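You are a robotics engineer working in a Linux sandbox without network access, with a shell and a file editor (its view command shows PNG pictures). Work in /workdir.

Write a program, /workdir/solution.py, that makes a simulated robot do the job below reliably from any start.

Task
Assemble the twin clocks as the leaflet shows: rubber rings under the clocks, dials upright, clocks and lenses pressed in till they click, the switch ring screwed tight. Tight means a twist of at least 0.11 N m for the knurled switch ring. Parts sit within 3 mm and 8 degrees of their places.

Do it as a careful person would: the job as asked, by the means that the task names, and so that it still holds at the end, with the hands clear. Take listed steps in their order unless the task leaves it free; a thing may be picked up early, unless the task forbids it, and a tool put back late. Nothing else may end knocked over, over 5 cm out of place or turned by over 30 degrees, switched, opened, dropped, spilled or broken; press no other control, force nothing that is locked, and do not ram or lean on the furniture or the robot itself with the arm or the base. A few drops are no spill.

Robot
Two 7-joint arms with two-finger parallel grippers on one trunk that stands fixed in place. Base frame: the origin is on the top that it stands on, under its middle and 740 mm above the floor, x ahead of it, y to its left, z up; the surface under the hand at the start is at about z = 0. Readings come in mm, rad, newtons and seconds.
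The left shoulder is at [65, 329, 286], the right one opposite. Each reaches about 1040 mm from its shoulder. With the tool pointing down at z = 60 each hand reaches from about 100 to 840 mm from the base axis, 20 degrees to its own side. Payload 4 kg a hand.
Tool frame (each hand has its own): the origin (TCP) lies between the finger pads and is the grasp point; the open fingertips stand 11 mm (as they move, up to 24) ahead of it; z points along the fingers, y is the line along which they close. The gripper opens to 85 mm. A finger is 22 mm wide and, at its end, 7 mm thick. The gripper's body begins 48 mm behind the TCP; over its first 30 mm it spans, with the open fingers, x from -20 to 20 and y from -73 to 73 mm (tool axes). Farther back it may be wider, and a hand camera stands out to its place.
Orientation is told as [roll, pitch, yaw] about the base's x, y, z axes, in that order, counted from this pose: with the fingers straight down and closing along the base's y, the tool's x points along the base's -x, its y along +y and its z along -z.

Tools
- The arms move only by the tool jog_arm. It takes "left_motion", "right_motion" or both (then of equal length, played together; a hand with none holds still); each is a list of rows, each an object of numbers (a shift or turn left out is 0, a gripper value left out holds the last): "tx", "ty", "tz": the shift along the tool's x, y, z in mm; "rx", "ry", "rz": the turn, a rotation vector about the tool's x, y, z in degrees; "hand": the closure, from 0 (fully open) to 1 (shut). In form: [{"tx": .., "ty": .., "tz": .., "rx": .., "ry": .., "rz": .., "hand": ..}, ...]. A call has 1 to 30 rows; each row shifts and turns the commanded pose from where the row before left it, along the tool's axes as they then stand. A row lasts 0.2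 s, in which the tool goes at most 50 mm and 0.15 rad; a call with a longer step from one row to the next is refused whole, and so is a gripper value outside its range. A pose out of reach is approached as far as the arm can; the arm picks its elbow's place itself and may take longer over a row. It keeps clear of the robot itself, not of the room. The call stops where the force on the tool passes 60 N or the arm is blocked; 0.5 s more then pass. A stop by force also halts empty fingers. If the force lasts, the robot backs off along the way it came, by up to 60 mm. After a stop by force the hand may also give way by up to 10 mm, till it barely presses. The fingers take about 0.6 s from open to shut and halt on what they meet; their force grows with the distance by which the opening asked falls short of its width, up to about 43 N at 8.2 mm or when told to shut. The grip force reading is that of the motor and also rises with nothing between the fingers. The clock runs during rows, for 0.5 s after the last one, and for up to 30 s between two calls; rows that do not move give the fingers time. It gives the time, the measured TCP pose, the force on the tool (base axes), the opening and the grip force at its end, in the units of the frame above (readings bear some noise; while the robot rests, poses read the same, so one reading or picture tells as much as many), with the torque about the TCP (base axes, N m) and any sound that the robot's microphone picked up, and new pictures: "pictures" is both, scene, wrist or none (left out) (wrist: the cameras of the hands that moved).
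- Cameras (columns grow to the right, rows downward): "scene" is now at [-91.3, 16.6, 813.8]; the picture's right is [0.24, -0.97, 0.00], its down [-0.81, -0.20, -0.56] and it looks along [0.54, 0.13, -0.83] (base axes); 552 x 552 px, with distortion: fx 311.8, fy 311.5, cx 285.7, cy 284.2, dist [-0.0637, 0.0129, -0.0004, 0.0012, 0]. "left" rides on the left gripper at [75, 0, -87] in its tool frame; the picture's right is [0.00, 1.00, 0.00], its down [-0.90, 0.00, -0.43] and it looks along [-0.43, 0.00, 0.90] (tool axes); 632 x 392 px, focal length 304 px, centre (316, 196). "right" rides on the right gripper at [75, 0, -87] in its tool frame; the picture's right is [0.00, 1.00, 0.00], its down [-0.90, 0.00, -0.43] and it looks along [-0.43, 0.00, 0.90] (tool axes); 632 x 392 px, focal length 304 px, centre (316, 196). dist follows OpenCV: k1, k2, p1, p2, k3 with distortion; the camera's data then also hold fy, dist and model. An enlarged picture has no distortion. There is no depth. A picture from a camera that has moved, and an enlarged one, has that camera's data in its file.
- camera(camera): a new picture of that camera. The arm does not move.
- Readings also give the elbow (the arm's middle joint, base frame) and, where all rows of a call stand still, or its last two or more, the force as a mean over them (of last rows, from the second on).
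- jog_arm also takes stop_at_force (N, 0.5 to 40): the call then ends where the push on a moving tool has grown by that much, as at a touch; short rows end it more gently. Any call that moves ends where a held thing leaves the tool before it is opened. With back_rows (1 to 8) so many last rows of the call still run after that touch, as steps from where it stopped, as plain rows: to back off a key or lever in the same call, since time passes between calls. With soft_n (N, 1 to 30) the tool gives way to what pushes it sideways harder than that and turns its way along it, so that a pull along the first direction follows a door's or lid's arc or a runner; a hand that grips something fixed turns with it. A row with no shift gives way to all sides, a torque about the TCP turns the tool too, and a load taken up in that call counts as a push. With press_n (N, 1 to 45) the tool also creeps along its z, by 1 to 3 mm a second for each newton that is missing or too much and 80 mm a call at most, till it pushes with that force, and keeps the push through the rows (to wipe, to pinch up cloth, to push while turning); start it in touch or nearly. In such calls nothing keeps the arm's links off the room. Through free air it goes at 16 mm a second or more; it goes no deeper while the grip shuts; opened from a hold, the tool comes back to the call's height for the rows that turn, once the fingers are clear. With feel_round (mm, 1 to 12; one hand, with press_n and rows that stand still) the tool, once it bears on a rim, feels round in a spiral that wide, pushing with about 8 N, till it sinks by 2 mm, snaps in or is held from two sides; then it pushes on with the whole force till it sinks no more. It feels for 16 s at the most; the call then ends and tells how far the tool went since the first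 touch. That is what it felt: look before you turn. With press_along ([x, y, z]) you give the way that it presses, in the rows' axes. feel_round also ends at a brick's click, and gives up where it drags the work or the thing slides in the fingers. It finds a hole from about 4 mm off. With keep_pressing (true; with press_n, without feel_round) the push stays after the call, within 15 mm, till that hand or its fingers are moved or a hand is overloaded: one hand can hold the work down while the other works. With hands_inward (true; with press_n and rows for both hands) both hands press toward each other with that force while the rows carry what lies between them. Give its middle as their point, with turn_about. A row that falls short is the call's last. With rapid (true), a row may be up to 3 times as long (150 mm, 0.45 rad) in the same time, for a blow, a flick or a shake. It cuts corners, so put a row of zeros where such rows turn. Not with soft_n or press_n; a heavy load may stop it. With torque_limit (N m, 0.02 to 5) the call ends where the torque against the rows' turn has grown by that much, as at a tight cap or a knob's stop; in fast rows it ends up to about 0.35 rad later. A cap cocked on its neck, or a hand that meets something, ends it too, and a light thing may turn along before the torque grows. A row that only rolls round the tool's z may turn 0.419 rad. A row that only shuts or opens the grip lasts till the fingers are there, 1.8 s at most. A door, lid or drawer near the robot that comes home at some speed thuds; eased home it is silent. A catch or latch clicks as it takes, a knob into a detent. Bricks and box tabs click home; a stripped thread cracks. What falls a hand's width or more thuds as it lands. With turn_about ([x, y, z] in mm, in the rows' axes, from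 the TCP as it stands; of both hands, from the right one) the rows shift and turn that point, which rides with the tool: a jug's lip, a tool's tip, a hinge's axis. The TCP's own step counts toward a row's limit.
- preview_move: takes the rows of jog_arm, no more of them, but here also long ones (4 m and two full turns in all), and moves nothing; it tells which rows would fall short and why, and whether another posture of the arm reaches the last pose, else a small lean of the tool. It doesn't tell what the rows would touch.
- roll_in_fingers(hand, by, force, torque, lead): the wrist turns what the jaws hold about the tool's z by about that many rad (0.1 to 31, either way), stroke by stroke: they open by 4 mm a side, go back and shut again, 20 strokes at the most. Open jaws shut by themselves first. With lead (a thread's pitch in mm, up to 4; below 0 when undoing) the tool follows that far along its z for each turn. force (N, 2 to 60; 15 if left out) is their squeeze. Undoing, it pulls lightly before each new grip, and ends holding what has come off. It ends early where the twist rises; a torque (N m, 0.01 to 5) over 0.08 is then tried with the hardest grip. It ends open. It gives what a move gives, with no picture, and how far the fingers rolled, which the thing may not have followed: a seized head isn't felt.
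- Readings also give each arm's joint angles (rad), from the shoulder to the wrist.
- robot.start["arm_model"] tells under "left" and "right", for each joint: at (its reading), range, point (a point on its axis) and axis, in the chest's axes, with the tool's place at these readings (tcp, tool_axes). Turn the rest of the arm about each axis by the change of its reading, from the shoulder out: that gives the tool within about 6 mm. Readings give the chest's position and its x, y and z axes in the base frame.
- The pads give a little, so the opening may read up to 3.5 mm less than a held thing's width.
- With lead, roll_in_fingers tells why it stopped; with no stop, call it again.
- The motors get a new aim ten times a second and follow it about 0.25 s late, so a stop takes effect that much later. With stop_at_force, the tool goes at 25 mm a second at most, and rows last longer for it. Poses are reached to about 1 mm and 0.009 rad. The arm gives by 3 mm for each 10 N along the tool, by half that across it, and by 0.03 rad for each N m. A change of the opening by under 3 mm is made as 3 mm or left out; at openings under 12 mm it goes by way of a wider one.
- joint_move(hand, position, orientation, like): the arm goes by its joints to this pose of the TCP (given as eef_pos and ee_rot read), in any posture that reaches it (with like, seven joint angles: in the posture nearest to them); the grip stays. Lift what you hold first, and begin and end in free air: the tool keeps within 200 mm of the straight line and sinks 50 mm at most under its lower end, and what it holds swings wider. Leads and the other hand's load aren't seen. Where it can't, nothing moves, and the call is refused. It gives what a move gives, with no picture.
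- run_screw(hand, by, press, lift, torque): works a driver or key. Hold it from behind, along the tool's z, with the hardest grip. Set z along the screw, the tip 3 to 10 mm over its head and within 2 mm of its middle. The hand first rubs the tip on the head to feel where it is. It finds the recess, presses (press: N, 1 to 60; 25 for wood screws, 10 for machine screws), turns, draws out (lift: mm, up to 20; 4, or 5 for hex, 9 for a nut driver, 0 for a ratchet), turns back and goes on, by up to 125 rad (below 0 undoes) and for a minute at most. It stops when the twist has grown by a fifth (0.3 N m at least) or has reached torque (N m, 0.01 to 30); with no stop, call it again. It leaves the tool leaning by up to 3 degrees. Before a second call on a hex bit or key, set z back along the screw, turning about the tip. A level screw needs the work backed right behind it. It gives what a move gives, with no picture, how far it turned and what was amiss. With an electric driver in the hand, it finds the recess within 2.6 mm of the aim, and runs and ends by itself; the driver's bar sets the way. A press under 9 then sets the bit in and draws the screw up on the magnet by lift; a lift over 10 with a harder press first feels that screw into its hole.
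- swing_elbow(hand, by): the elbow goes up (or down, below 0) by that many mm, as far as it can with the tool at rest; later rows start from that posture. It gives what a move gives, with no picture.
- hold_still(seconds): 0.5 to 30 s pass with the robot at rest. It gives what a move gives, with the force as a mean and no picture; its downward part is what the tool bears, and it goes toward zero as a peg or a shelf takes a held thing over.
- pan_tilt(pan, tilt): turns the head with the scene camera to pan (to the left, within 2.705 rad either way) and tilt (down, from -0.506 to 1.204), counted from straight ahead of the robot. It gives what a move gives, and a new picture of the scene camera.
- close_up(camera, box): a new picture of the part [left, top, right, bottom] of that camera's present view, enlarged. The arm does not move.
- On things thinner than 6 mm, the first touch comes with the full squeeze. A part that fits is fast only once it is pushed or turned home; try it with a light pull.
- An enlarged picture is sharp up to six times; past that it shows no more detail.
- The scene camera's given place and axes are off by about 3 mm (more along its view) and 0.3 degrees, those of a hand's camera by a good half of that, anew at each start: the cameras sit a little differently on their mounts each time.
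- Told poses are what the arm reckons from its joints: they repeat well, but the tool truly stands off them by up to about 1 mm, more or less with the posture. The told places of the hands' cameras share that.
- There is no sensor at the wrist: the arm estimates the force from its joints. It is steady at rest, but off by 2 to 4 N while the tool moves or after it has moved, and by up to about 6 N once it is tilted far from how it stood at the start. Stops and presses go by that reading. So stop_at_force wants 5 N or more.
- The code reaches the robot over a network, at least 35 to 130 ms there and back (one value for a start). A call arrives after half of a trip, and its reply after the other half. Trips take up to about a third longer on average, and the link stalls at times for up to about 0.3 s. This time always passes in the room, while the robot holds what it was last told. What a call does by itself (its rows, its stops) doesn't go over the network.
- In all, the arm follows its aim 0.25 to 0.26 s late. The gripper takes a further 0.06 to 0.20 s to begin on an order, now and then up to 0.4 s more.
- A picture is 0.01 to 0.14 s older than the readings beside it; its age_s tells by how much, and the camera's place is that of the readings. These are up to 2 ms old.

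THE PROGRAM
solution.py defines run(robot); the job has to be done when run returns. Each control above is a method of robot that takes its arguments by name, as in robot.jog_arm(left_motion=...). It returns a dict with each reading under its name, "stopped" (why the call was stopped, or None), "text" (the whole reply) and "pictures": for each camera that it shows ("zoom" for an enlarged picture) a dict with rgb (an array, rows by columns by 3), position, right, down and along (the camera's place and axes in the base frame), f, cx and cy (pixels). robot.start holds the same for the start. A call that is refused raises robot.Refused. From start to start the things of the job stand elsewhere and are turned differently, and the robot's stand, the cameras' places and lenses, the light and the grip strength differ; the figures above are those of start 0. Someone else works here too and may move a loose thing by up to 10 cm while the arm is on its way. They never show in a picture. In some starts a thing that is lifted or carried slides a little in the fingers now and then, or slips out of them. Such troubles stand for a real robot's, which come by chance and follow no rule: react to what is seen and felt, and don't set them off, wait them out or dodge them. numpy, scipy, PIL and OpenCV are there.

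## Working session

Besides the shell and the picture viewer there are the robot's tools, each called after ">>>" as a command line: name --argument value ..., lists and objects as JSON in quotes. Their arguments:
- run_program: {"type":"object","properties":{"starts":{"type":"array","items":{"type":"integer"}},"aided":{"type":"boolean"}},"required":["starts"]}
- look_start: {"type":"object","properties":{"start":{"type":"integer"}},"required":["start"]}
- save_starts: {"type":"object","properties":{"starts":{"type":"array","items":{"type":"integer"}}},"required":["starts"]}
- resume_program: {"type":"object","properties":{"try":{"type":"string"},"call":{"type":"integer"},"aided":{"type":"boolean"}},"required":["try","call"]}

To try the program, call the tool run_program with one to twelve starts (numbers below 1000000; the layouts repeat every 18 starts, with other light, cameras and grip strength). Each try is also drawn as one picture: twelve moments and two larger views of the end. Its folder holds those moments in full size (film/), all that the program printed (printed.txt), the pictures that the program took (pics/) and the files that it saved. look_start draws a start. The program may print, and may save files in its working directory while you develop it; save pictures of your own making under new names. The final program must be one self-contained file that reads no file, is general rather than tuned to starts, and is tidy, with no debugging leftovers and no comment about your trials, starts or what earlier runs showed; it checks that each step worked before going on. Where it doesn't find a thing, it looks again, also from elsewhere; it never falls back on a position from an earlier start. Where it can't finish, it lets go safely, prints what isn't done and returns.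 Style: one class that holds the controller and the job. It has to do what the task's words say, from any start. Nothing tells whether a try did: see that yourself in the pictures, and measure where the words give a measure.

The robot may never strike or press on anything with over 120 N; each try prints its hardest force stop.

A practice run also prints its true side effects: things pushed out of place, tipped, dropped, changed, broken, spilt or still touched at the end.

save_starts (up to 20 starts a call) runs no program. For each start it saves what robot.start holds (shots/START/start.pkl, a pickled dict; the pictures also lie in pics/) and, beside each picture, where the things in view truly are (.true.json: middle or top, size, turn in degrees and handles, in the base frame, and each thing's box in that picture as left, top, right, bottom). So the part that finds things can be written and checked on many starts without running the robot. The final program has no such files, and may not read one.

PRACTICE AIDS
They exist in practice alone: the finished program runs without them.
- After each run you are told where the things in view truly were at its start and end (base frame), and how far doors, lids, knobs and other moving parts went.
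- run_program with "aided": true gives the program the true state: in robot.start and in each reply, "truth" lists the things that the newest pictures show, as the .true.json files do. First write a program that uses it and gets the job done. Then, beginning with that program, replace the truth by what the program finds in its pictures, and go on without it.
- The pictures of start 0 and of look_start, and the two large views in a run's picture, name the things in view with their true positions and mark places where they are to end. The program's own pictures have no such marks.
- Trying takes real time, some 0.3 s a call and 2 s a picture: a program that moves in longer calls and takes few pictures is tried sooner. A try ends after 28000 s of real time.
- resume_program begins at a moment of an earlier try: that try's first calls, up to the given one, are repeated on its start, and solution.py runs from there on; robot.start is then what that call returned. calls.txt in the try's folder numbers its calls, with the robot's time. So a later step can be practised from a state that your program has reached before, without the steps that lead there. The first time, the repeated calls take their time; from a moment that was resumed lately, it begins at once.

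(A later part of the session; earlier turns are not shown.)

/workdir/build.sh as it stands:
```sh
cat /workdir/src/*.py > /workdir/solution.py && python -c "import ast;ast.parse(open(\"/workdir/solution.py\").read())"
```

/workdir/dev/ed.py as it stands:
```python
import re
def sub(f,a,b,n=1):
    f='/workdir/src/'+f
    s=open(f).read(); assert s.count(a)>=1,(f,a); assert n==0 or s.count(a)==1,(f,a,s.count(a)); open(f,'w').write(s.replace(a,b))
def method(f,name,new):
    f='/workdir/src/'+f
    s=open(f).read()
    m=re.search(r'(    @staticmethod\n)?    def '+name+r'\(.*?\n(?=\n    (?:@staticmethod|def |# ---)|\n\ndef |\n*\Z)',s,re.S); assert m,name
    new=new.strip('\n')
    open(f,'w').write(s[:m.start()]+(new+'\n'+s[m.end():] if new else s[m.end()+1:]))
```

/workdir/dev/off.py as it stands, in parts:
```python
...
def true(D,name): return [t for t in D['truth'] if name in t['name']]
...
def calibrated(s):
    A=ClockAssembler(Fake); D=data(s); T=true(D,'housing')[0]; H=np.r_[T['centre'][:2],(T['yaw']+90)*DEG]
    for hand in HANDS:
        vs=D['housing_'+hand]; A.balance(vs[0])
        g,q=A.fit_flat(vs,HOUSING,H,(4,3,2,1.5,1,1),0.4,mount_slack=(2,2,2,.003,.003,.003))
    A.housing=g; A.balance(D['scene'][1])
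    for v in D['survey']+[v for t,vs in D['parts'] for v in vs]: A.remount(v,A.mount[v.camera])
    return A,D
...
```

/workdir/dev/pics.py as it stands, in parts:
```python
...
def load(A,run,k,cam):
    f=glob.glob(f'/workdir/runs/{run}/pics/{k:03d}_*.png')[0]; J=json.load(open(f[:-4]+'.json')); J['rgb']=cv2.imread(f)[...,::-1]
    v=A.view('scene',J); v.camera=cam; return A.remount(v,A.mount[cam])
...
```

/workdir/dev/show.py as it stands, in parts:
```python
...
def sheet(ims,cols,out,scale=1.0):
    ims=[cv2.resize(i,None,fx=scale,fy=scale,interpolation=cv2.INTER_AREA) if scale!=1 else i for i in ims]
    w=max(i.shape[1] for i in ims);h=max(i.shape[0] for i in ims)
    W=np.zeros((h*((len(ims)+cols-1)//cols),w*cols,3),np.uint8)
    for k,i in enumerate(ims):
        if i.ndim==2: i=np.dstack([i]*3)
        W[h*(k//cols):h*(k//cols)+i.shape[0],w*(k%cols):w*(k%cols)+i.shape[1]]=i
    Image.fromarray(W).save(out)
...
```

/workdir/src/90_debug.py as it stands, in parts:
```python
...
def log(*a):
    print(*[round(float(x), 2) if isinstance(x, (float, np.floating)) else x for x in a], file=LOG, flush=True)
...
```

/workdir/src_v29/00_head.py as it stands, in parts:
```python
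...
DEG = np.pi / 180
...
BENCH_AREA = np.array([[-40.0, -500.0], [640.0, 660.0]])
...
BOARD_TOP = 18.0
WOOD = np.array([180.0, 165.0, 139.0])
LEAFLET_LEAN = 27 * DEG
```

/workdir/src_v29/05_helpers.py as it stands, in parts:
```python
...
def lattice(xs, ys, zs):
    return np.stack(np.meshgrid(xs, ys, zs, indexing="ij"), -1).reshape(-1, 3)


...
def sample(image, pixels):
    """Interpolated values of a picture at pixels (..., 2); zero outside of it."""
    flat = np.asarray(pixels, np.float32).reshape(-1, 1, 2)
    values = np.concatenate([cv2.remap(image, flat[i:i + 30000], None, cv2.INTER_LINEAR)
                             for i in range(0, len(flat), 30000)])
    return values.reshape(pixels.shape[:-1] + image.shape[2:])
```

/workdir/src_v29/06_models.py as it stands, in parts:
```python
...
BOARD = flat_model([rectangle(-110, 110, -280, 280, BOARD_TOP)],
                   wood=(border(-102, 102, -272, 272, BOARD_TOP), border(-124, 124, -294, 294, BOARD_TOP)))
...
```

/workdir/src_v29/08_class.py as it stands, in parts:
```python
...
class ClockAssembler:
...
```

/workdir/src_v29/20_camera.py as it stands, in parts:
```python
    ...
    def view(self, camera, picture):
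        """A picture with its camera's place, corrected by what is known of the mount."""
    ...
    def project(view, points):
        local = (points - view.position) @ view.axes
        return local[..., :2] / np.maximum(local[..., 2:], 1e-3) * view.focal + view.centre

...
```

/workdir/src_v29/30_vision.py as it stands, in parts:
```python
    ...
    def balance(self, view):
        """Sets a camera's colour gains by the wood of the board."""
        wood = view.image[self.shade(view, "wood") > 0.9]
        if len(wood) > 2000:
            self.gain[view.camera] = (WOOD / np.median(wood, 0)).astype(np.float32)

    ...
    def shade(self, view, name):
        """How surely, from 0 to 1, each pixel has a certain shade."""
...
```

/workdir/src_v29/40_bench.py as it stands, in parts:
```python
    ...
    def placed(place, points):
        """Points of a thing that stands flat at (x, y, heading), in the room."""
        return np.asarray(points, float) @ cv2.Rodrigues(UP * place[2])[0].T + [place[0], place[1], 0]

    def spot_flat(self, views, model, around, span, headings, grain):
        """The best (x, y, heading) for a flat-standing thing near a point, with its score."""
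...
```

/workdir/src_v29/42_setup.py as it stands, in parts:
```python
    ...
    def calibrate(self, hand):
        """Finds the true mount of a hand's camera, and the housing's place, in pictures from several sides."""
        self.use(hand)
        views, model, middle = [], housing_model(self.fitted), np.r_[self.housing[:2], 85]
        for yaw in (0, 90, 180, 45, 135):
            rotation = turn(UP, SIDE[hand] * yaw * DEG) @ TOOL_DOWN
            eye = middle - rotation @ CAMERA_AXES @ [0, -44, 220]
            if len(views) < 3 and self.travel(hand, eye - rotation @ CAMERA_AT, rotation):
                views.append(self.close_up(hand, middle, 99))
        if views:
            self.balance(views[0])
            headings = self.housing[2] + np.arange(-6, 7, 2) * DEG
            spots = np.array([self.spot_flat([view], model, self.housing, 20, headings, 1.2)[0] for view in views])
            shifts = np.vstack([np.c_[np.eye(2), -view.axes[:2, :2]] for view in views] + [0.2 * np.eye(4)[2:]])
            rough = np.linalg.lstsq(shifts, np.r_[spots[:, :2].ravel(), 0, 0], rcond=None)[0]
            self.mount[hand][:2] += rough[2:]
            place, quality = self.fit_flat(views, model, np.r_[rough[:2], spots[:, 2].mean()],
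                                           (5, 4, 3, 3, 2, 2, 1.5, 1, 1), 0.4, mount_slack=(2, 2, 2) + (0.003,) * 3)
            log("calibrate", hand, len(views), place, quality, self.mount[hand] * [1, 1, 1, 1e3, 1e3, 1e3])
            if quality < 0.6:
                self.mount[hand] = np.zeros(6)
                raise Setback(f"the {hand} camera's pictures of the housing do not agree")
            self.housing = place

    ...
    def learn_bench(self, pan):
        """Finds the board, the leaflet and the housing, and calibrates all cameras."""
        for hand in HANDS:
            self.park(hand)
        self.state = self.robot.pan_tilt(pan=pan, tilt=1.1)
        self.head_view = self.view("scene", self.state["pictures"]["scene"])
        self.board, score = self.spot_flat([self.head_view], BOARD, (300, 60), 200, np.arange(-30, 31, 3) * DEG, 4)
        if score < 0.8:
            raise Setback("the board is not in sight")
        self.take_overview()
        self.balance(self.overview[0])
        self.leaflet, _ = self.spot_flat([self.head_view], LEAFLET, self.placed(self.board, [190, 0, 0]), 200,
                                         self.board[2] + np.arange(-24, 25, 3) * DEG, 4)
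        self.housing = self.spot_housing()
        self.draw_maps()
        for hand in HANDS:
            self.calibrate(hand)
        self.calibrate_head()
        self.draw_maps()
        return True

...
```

View /workdir/v/a.png

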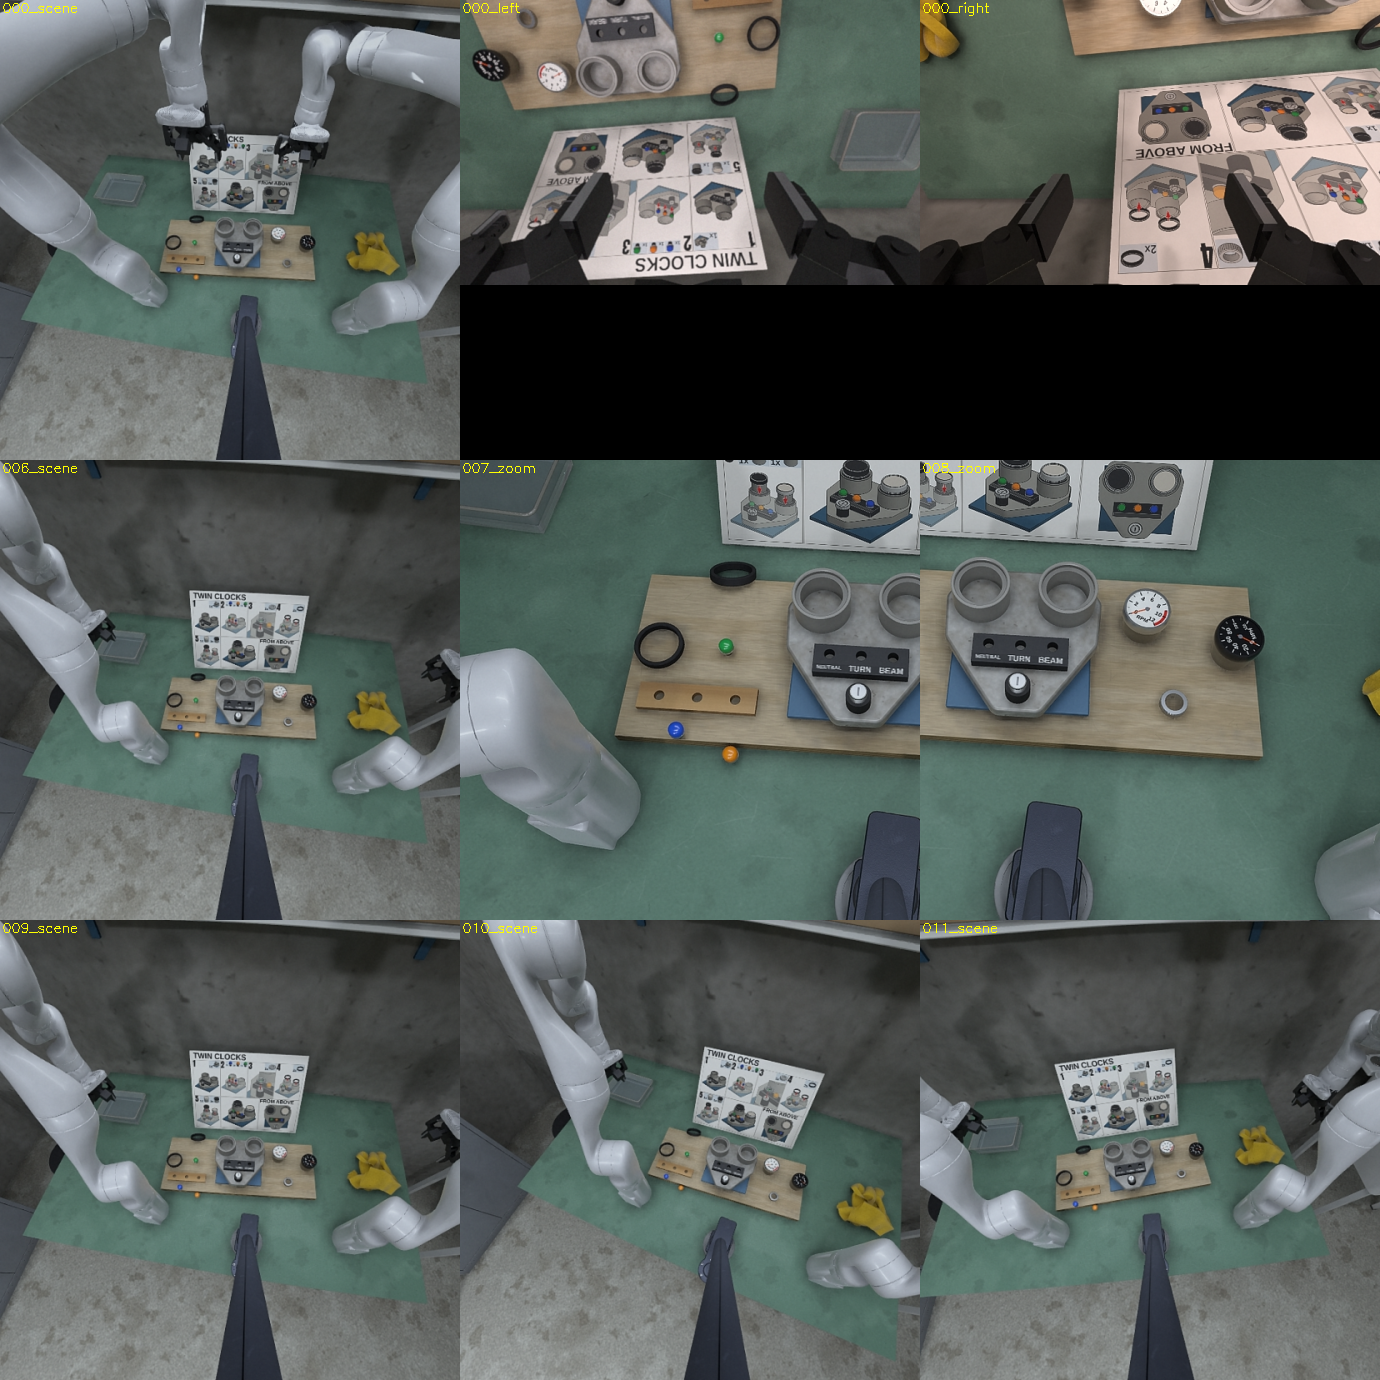

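>>> save_starts --starts '[200,201,202,203,204,205,206,207,208,209,210,211,212,213,214,215,216,217,218,116]'

```text
shots/200: start.pkl, pics/000_scene.true.json, pics/000_right.true.json, pics/000_left.true.json
shots/201: start.pkl, pics/000_scene.true.json, pics/000_right.true.json, pics/000_left.true.json
shots/202: start.pkl, pics/000_scene.true.json, pics/000_right.true.json, pics/000_left.true.json
shots/203: start.pkl, pics/000_scene.true.json, pics/000_right.true.json, pics/000_left.true.json
shots/204: start.pkl, pics/000_scene.true.json, pics/000_right.true.json, pics/000_left.true.json
shots/205: start.pkl, pics/000_scene.true.json, pics/000_right.true.json, pics/000_left.true.json
shots/206: start.pkl, pics/000_scene.true.json, pics/000_right.true.json, pics/000_left.true.json
shots/207: start.pkl, pics/000_scene.true.json, pics/000_right.true.json, pics/000_left.true.json
shots/208: start.pkl, pics/000_scene.true.json, pics/000_right.true.json, pics/000_left.true.json
shots/209: start.pkl, pics/000_scene.true.json, pics/000_right.true.json, pics/000_left.true.json
shots/210: start.pkl, pics/000_scene.true.json, pics/000_right.true.json, pics/000_left.true.json
shots/211: start.pkl, pics/000_scene.true.json, pics/000_right.true.json, pics/000_left.true.json
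shots/212: start.pkl, pics/000_scene.true.json, pics/000_right.true.json, pics/000_left.true.json
shots/213: start.pkl, pics/000_scene.true.json, pics/000_right.true.json, pics/000_left.true.json
shots/214: start.pkl, pics/000_scene.true.json, pics/000_right.true.json, pics/000_left.true.json
shots/215: start.pkl, pics/000_scene.true.json, pics/000_right.true.json, pics/000_left.true.json
shots/216: start.pkl, pics/000_scene.true.json, pics/000_right.true.json, pics/000_left.true.json
shots/217: start.pkl, pics/000_scene.true.json, pics/000_right.true.json, pics/000_left.true.json
shots/218: start.pkl, pics/000_scene.true.json, pics/000_right.true.json, pics/000_left.true.json
shots/116: start.pkl, pics/000_scene.true.json, pics/000_right.true.json, pics/000_left.true.json
```

```bash
cd /workdir && awk '/^----- black/{p++} p==1||p==2' runs/029_start115/log.txt | grep "objection\|no route" | cut -c1-250 | head; cd dev; ls ../runs/029_start115/pics | grep png | tr '\n' ' ' | cut -c1-1500
```

```text
000_left.png 000_right.png 000_scene.png 006_scene.png 007_zoom.png 008_zoom.png 012_zoom.png 015_zoom.png 019_zoom.png 025_zoom.png 028_zoom.png 032_zoom.png 036_zoom.png 037_zoom.png 038_zoom.png 039_zoom.png 043_zoom.png 046_zoom.png 051_zoom.png 061_zoom.png 062_zoom.png 072_zoom.png 075_zoom.png 079_zoom.png 080_zoom.png 084_zoom.png 088_zoom.png 093_zoom.png 103_zoom.png 104_zoom.png 113_zoom.png 116_zoom.png 120_zoom.png 121_zoom.png 125_zoom.png 128_zoom.png 133_zoom.png 142_zoom.png 143_zoom.png 152_zoom.png 155_zoom.png 159_zoom.png 160_zoom.png 163_zoom.png 167_zoom.png 170_zoom.png 173_zoom.png 176_zoom.png 180_zoom.png 183_zoom.png 184_zoom.png 190_zoom.png 194_zoom.png 200_left.png 203_left.png 232_zoom.png 235_zoom.png 240_zoom.png 248_zoom.png 249_zoom.png 262_zoom.png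 265_zoom.png 268_zoom.png 269_zoom.png 270_zoom.png 271_zoom.png 274_left.png 278_left.png 283_zoom.png 286_zoom.png 290_zoom.png 299_zoom.png 300_zoom.png 308_zoom.png 311_zoom.png 314_zoom.png 315_zoom.png 316_zoom.png 317_zoom.png 321_left.png 324_left.png 329_zoom.png 332_zoom.png 336_zoom.png 345_zoom.png 346_zoom.png 354_zoom.png 357_zoom.png 360_zoom.png 361_zoom.png 365_zoom.png 368_zoom.png 371_zoom.png 375_zoom.png 382_zoom.png 387_zoom.png 388_zoom.png 389_zoom.png 391_zoom.png 392_zoom.png 393_zoom.png 395_zoom.png 396_zoom.png 397_zoom.png 400_zoom.png 401_zoom.png 402_zoom.png 404_zoom.png 405_zoom.png 406_zoom.png 408_zoom.png 409_zoom.png 410_zoom.png 412_zoom.png 413_zoom.png 41
```

>>> save_starts --starts '[115,219,220,221,222,223,224,225,226,227,228,229,230,231,232,233,234,235,236,237]'

```text
shots/115: start.pkl, pics/000_scene.true.json, pics/000_right.true.json, pics/000_left.true.json
shots/219: start.pkl, pics/000_scene.true.json, pics/000_right.true.json, pics/000_left.true.json
shots/220: start.pkl, pics/000_scene.true.json, pics/000_right.true.json, pics/000_left.true.json
shots/221: start.pkl, pics/000_scene.true.json, pics/000_right.true.json, pics/000_left.true.json
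shots/222: start.pkl, pics/000_scene.true.json, pics/000_right.true.json, pics/000_left.true.json
shots/223: start.pkl, pics/000_scene.true.json, pics/000_right.true.json, pics/000_left.true.json
shots/224: start.pkl, pics/000_scene.true.json, pics/000_right.true.json, pics/000_left.true.json
shots/225: start.pkl, pics/000_scene.true.json, pics/000_right.true.json, pics/000_left.true.json
shots/226: start.pkl, pics/000_scene.true.json, pics/000_right.true.json, pics/000_left.true.json
shots/227: start.pkl, pics/000_scene.true.json, pics/000_right.true.json, pics/000_left.true.json
shots/228: start.pkl, pics/000_scene.true.json, pics/000_right.true.json, pics/000_left.true.json
shots/229: start.pkl, pics/000_scene.true.json, pics/000_right.true.json, pics/000_left.true.json
shots/230: start.pkl, pics/000_scene.true.json, pics/000_right.true.json, pics/000_left.true.json
shots/231: start.pkl, pics/000_scene.true.json, pics/000_right.true.json, pics/000_left.true.json
shots/232: start.pkl, pics/000_scene.true.json, pics/000_right.true.json, pics/000_left.true.json
shots/233: start.pkl, pics/000_scene.true.json, pics/000_right.true.json, pics/000_left.true.json
shots/234: start.pkl, pics/000_scene.true.json, pics/000_right.true.json, pics/000_left.true.json
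shots/235: start.pkl, pics/000_scene.true.json, pics/000_right.true.json, pics/000_left.true.json
shots/236: start.pkl, pics/000_scene.true.json, pics/000_right.true.json, pics/000_left.true.json
shots/237: start.pkl, pics/000_scene.true.json, pics/000_right.true.json, pics/000_left.true.json
```

```bash
cd /workdir/dev && cat > t6.py <<'E'
from pics import *
A=ClockAssembler(Fake); ims=[]
v0=load(A,'029_start115',7,'scene'); A.balance(v0); print(A.gain['scene'])
for k in (360,361):
    v=load(A,'029_start115',k,'scene'); ims+=[v.image]+[np.dstack([(255*A.shade(v,n)).astype(np.uint8)]*3) for n in ('taken','dark')]
sheet(ims,3,'/workdir/v/a.png',0.8)
E
python t6.py
```

```text
[1.15 1.18 1.3 ]
```

View /workdir/v/a.png

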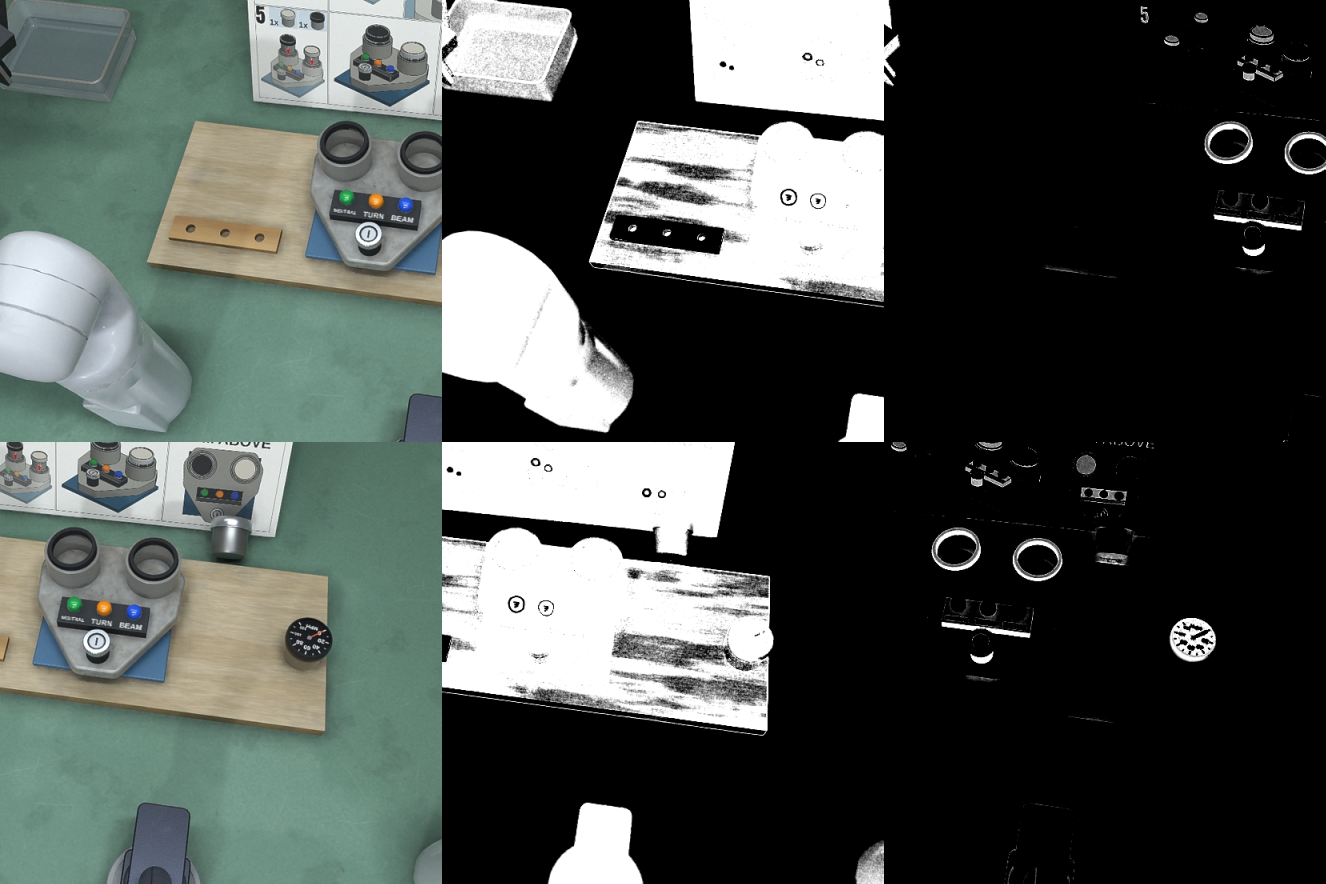

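```bash
cd /workdir/dev && cat > t6.py <<'E'
from pics import *
import os
def shot(s):
    S=pickle.load(open(f'/workdir/shots/{s}/start.pkl','rb')); A=ClockAssembler(Fake); A.state=dict(S)
    T=[t for c in ('scene','left','right') for t in json.load(open(f'/workdir/shots/{s}/pics/000_{c}.true.json'))['things']] if isinstance(json.load(open(f'/workdir/shots/{s}/pics/000_scene.true.json')),dict) else [t for c in ('scene','left','right') for t in json.load(open(f'/workdir/shots/{s}/pics/000_{c}.true.json'))]
    b=[t for t in T if 'board' in t['name']][0]
    return A,S,np.r_[b['centre'][:2],(b['yaw']+90)*DEG]
SH=sorted(int(x) for x in os.listdir('/workdir/shots'))
def ch(c): c=np.log(c); return np.array([c[0]-c[1],c[2]-c[1],np.exp(c[1])])
if __name__=='__main__':
  R={c:[] for c in ('scene','left','right')}
  for s in SH:
    A,S,B=shot(s)
    for c in R:
        v=A.view(c,S['pictures'][c])
        def med(P):
            U=A.project(v,A.placed(B,P)); ok=sample(v.seen,U)>0.99
            return np.median(sample(v.image,U)[ok],0) if ok.sum()>80 else np.full(3,np.nan)
        P=lattice(np.arange(-100,101,5),np.arange(-270,271,5),[18]); w=med(P[np.abs(P[:,1])>120])
        L=np.log(v.image+1.0); g=L@[-.5,1,-.5]; m=np.median(v.image[(g>0.14)&(v.image[...,1]>50)],0)
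        R[c].append(np.r_[s,ch(w),ch(m),ch(m)[:2]-ch(w)[:2],m[1]/w[1]])
  for c in R:
    X=np.array(R[c]); print(c,len(X)); print(np.nanpercentile(X[:,1:],[0,5,50,95,100],axis=0))
  print(np.array(R['scene'])[np.argsort(np.array(R['scene'])[:,2])][[0,1,2,3,-4,-3,-2,-1]])
E
python t6.py
```

```text
scene 66
[[  0.04  -0.35 116.    -0.32  -0.31  97.    -0.37   0.03   0.76]
 [  0.07  -0.32 121.25  -0.28  -0.28 101.75  -0.36   0.03   0.78]
 [  0.13  -0.26 149.5   -0.22  -0.21 125.    -0.34   0.05   0.83]
 [  0.2   -0.18 176.    -0.15  -0.13 149.    -0.33   0.07   0.89]
 [  0.21  -0.17 184.    -0.12  -0.1  151.    -0.32   0.08   0.98]]
left 66
[[  0.04  -0.37  92.    -0.31  -0.31  72.    -0.4    0.01   0.68]
 [  0.06  -0.32 119.6   -0.3   -0.26  89.25  -0.37   0.04   0.7 ]
 [  0.13  -0.25 149.    -0.23  -0.2  113.    -0.36   0.06   0.77]
 [  0.2   -0.18 183.    -0.15  -0.12 144.75  -0.34   0.08   0.83]
 [  0.25  -0.15 206.    -0.09  -0.1  151.    -0.33   0.09   0.91]]
right 66
[[  0.05  -0.36 105.    -0.31  -0.32  81.    -0.37   0.01   0.65]
 [  0.08  -0.32 118.    -0.28  -0.28  88.    -0.37   0.02   0.67]
 [  0.12  -0.25 149.    -0.22  -0.21 113.    -0.35   0.04   0.75]
 [  0.19  -0.19 183.8   -0.16  -0.15 134.    -0.33   0.07   0.81]
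 [  0.2   -0.16 189.    -0.14  -0.12 140.    -0.32   0.08   0.85]]
[[219.     0.2   -0.35 134.    -0.15  -0.31 114.    -0.35   0.05   0.85]
 [216.     0.21  -0.33 163.    -0.12  -0.29 139.    -0.34   0.04   0.85]
 [210.     0.17  -0.33 151.    -0.17  -0.26 125.    -0.34   0.06   0.83]
 [208.     0.16  -0.32 119.    -0.2   -0.27 105.    -0.35   0.05   0.88]
 [222.     0.04  -0.18 179.    -0.32  -0.13 136.    -0.36   0.04   0.76]
 [230.     0.08  -0.17 134.    -0.28  -0.12 119.    -0.36   0.05   0.89]
 [209.     0.07  -0.17 169.    -0.28  -0.13 146.    -0.35   0.04   0.86]
 [116.     0.06  -0.17 124.    -0.29  -0.1  104.    -0.35   0.07   0.84]]
```

```bash
cd /workdir && grep -n "balance" src/*.py dev/off.py && python - <<'E'
import sys; sys.path.insert(0,'/workdir/dev')
from ed import *
sub('00_head.py','''WOOD = np.array([180.0, 165.0, 139.0])
''','''WOOD, MAT = np.array([180.0, 165.0, 139.0]), np.array([102.0, 132.0, 117.0])
''')
method('30_vision.py','balance','''
    def balance(self, views):
        """Sets a camera's colour gains: roughly by the green mat, then by the wood of the board."""
        camera = views[0].camera
        bench = lattice(*(np.arange(low, high, 3) for low, high in BENCH_AREA.T), [BOARD_TOP])
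        colours = np.vstack([sample(view.image, self.project(view, bench)) for view in views])
        mat = colours[(np.log(colours + 1.0) @ [-0.5, 1, -0.5] > 0.14) & (colours[:, 1] > 50)]
        if len(mat) > 300:
            self.gain[camera] = (MAT / np.median(mat, 0)).astype(np.float32)
        wood = colours[self.shade(Record(camera=camera, image=colours[:, None]), "wood").ravel() > 0.9]
        if len(wood) > 300:
            self.gain[camera] = (WOOD / np.median(wood, 0)).astype(np.float32)
''')
import glob
for f in glob.glob('/workdir/src/*.py'):
    s=open(f).read()
    s2=s.replace('self.balance(views[0])','self.balance(views)').replace('        self.balance(self.overview[0])\n','').replace('''        self.board, score = self.spot_flat([self.head_view], BOARD''','''        self.balance([self.head_view])
        self.board, score = self.spot_flat([self.head_view], BOARD''')
    if s2!=s: open(f,'w').write(s2)
s=open('/workdir/dev/off.py').read().replace('A.balance(vs[0])','A.balance(vs)').replace("A.balance(D['scene'][1])","A.balance(D['scene'][:1])"); open('/workdir/dev/off.py','w').write(s)
E
grep -n "balance" src/*.py; cd dev; cat > t7.py <<'E'
from t6 import *
E=[];out=[]
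for s in SH:
    A,S,B=shot(s)
    for c in ('scene','left','right'):
        v=A.view(c,S['pictures'][c]); A.balance([v])
        P=lattice(np.arange(-100,101,5),np.arange(-270,271,5),[18]); P=P[np.abs(P[:,1])>120]
        U=A.project(v,A.placed(B,P)); ok=sample(v.seen,U)>0.99
        if ok.sum()>300: E.append(np.r_[s,ch(np.median(sample(v.image,U)[ok],0)*A.gain[c])-ch(WOOD),sample(A.shade(v,'taken'),U)[ok].mean()])
        if c=='scene':
            b,sc=A.spot_flat([v],BOARD,(300,60),200,np.arange(-30,31,3)*DEG,4); out.append(np.r_[s,b-B,sc])
print(np.percentile(E,[0,5,50,95,100],axis=0)); out=np.array(out); print(np.percentile(out,[0,5,50,95,100],axis=0))
E
python t7.py
```

```text
src/30_vision.py:3:    def balance(self, view):
src/42_setup.py:31:            self.balance(views[0])
src/42_setup.py:72:        self.balance(self.overview[0])
dev/off.py:26:        vs=D['housing_'+hand]; A.balance(vs[0])
dev/off.py:28:    A.housing=g; A.balance(D['scene'][1])
src/30_vision.py:3:    def balance(self, views):
src/42_setup.py:31:            self.balance(views)
src/42_setup.py:68:        self.balance([self.head_view])
[[  0.    -0.02  -0.02  -5.2    0.  ]
 [  3.    -0.01  -0.01  -2.39   0.06]
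 [204.5    0.     0.     0.     0.13]
 [234.     0.01   0.02   6.69   0.25]
 [237.     0.02   0.06  18.33   0.42]]
[[  0.   -13.    -8.    -0.02   1.36]
 [  3.25  -8.5   -6.    -0.01   1.47]
 [204.5   -1.    -1.     0.     1.62]
 [233.75   3.     6.     0.01   1.69]
 [237.     5.     8.     0.02   1.71]]
```

```bash
cd /workdir && sh build.sh && wc -l solution.py src/*.py && cat build.sh && cat dev/sum.sh
```

```text
  1974 solution.py
    43 src/00_head.py
    71 src/05_helpers.py
   120 src/06_models.py
    23 src/08_class.py
   261 src/10_motion.py
   106 src/20_camera.py
   137 src/30_vision.py
    43 src/40_bench.py
   103 src/42_setup.py
    56 src/45_survey.py
   153 src/50_parts.py
   119 src/55_search.py
   388 src/60_grasp.py
   288 src/70_job.py
    63 src/90_debug.py
  3948 total
cat /workdir/src/*.py > /workdir/solution.py && python -c "import ast;ast.parse(open(\"/workdir/solution.py\").read())"
for d in /workdir/runs/$1*/; do echo "== $(basename $d) obj $(grep -c objection $d/log.txt) jm $(grep -c joint_move $d/calls.txt) exam $(grep -c ^examine $d/log.txt)"; grep -E "^(-----|Setback|set down|rake |track|Traceback)" $d/log.txt | grep -v "^track" | sed -E 's/ arm was stopped on its way: stopped in/:/; s/the commanded.*//' | cut -c1-${2:-110} | awk '/^-----/{printf "[%s %d] ", $2, $NF; next}{printf "\n   %s ", $0}'; echo; done
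```

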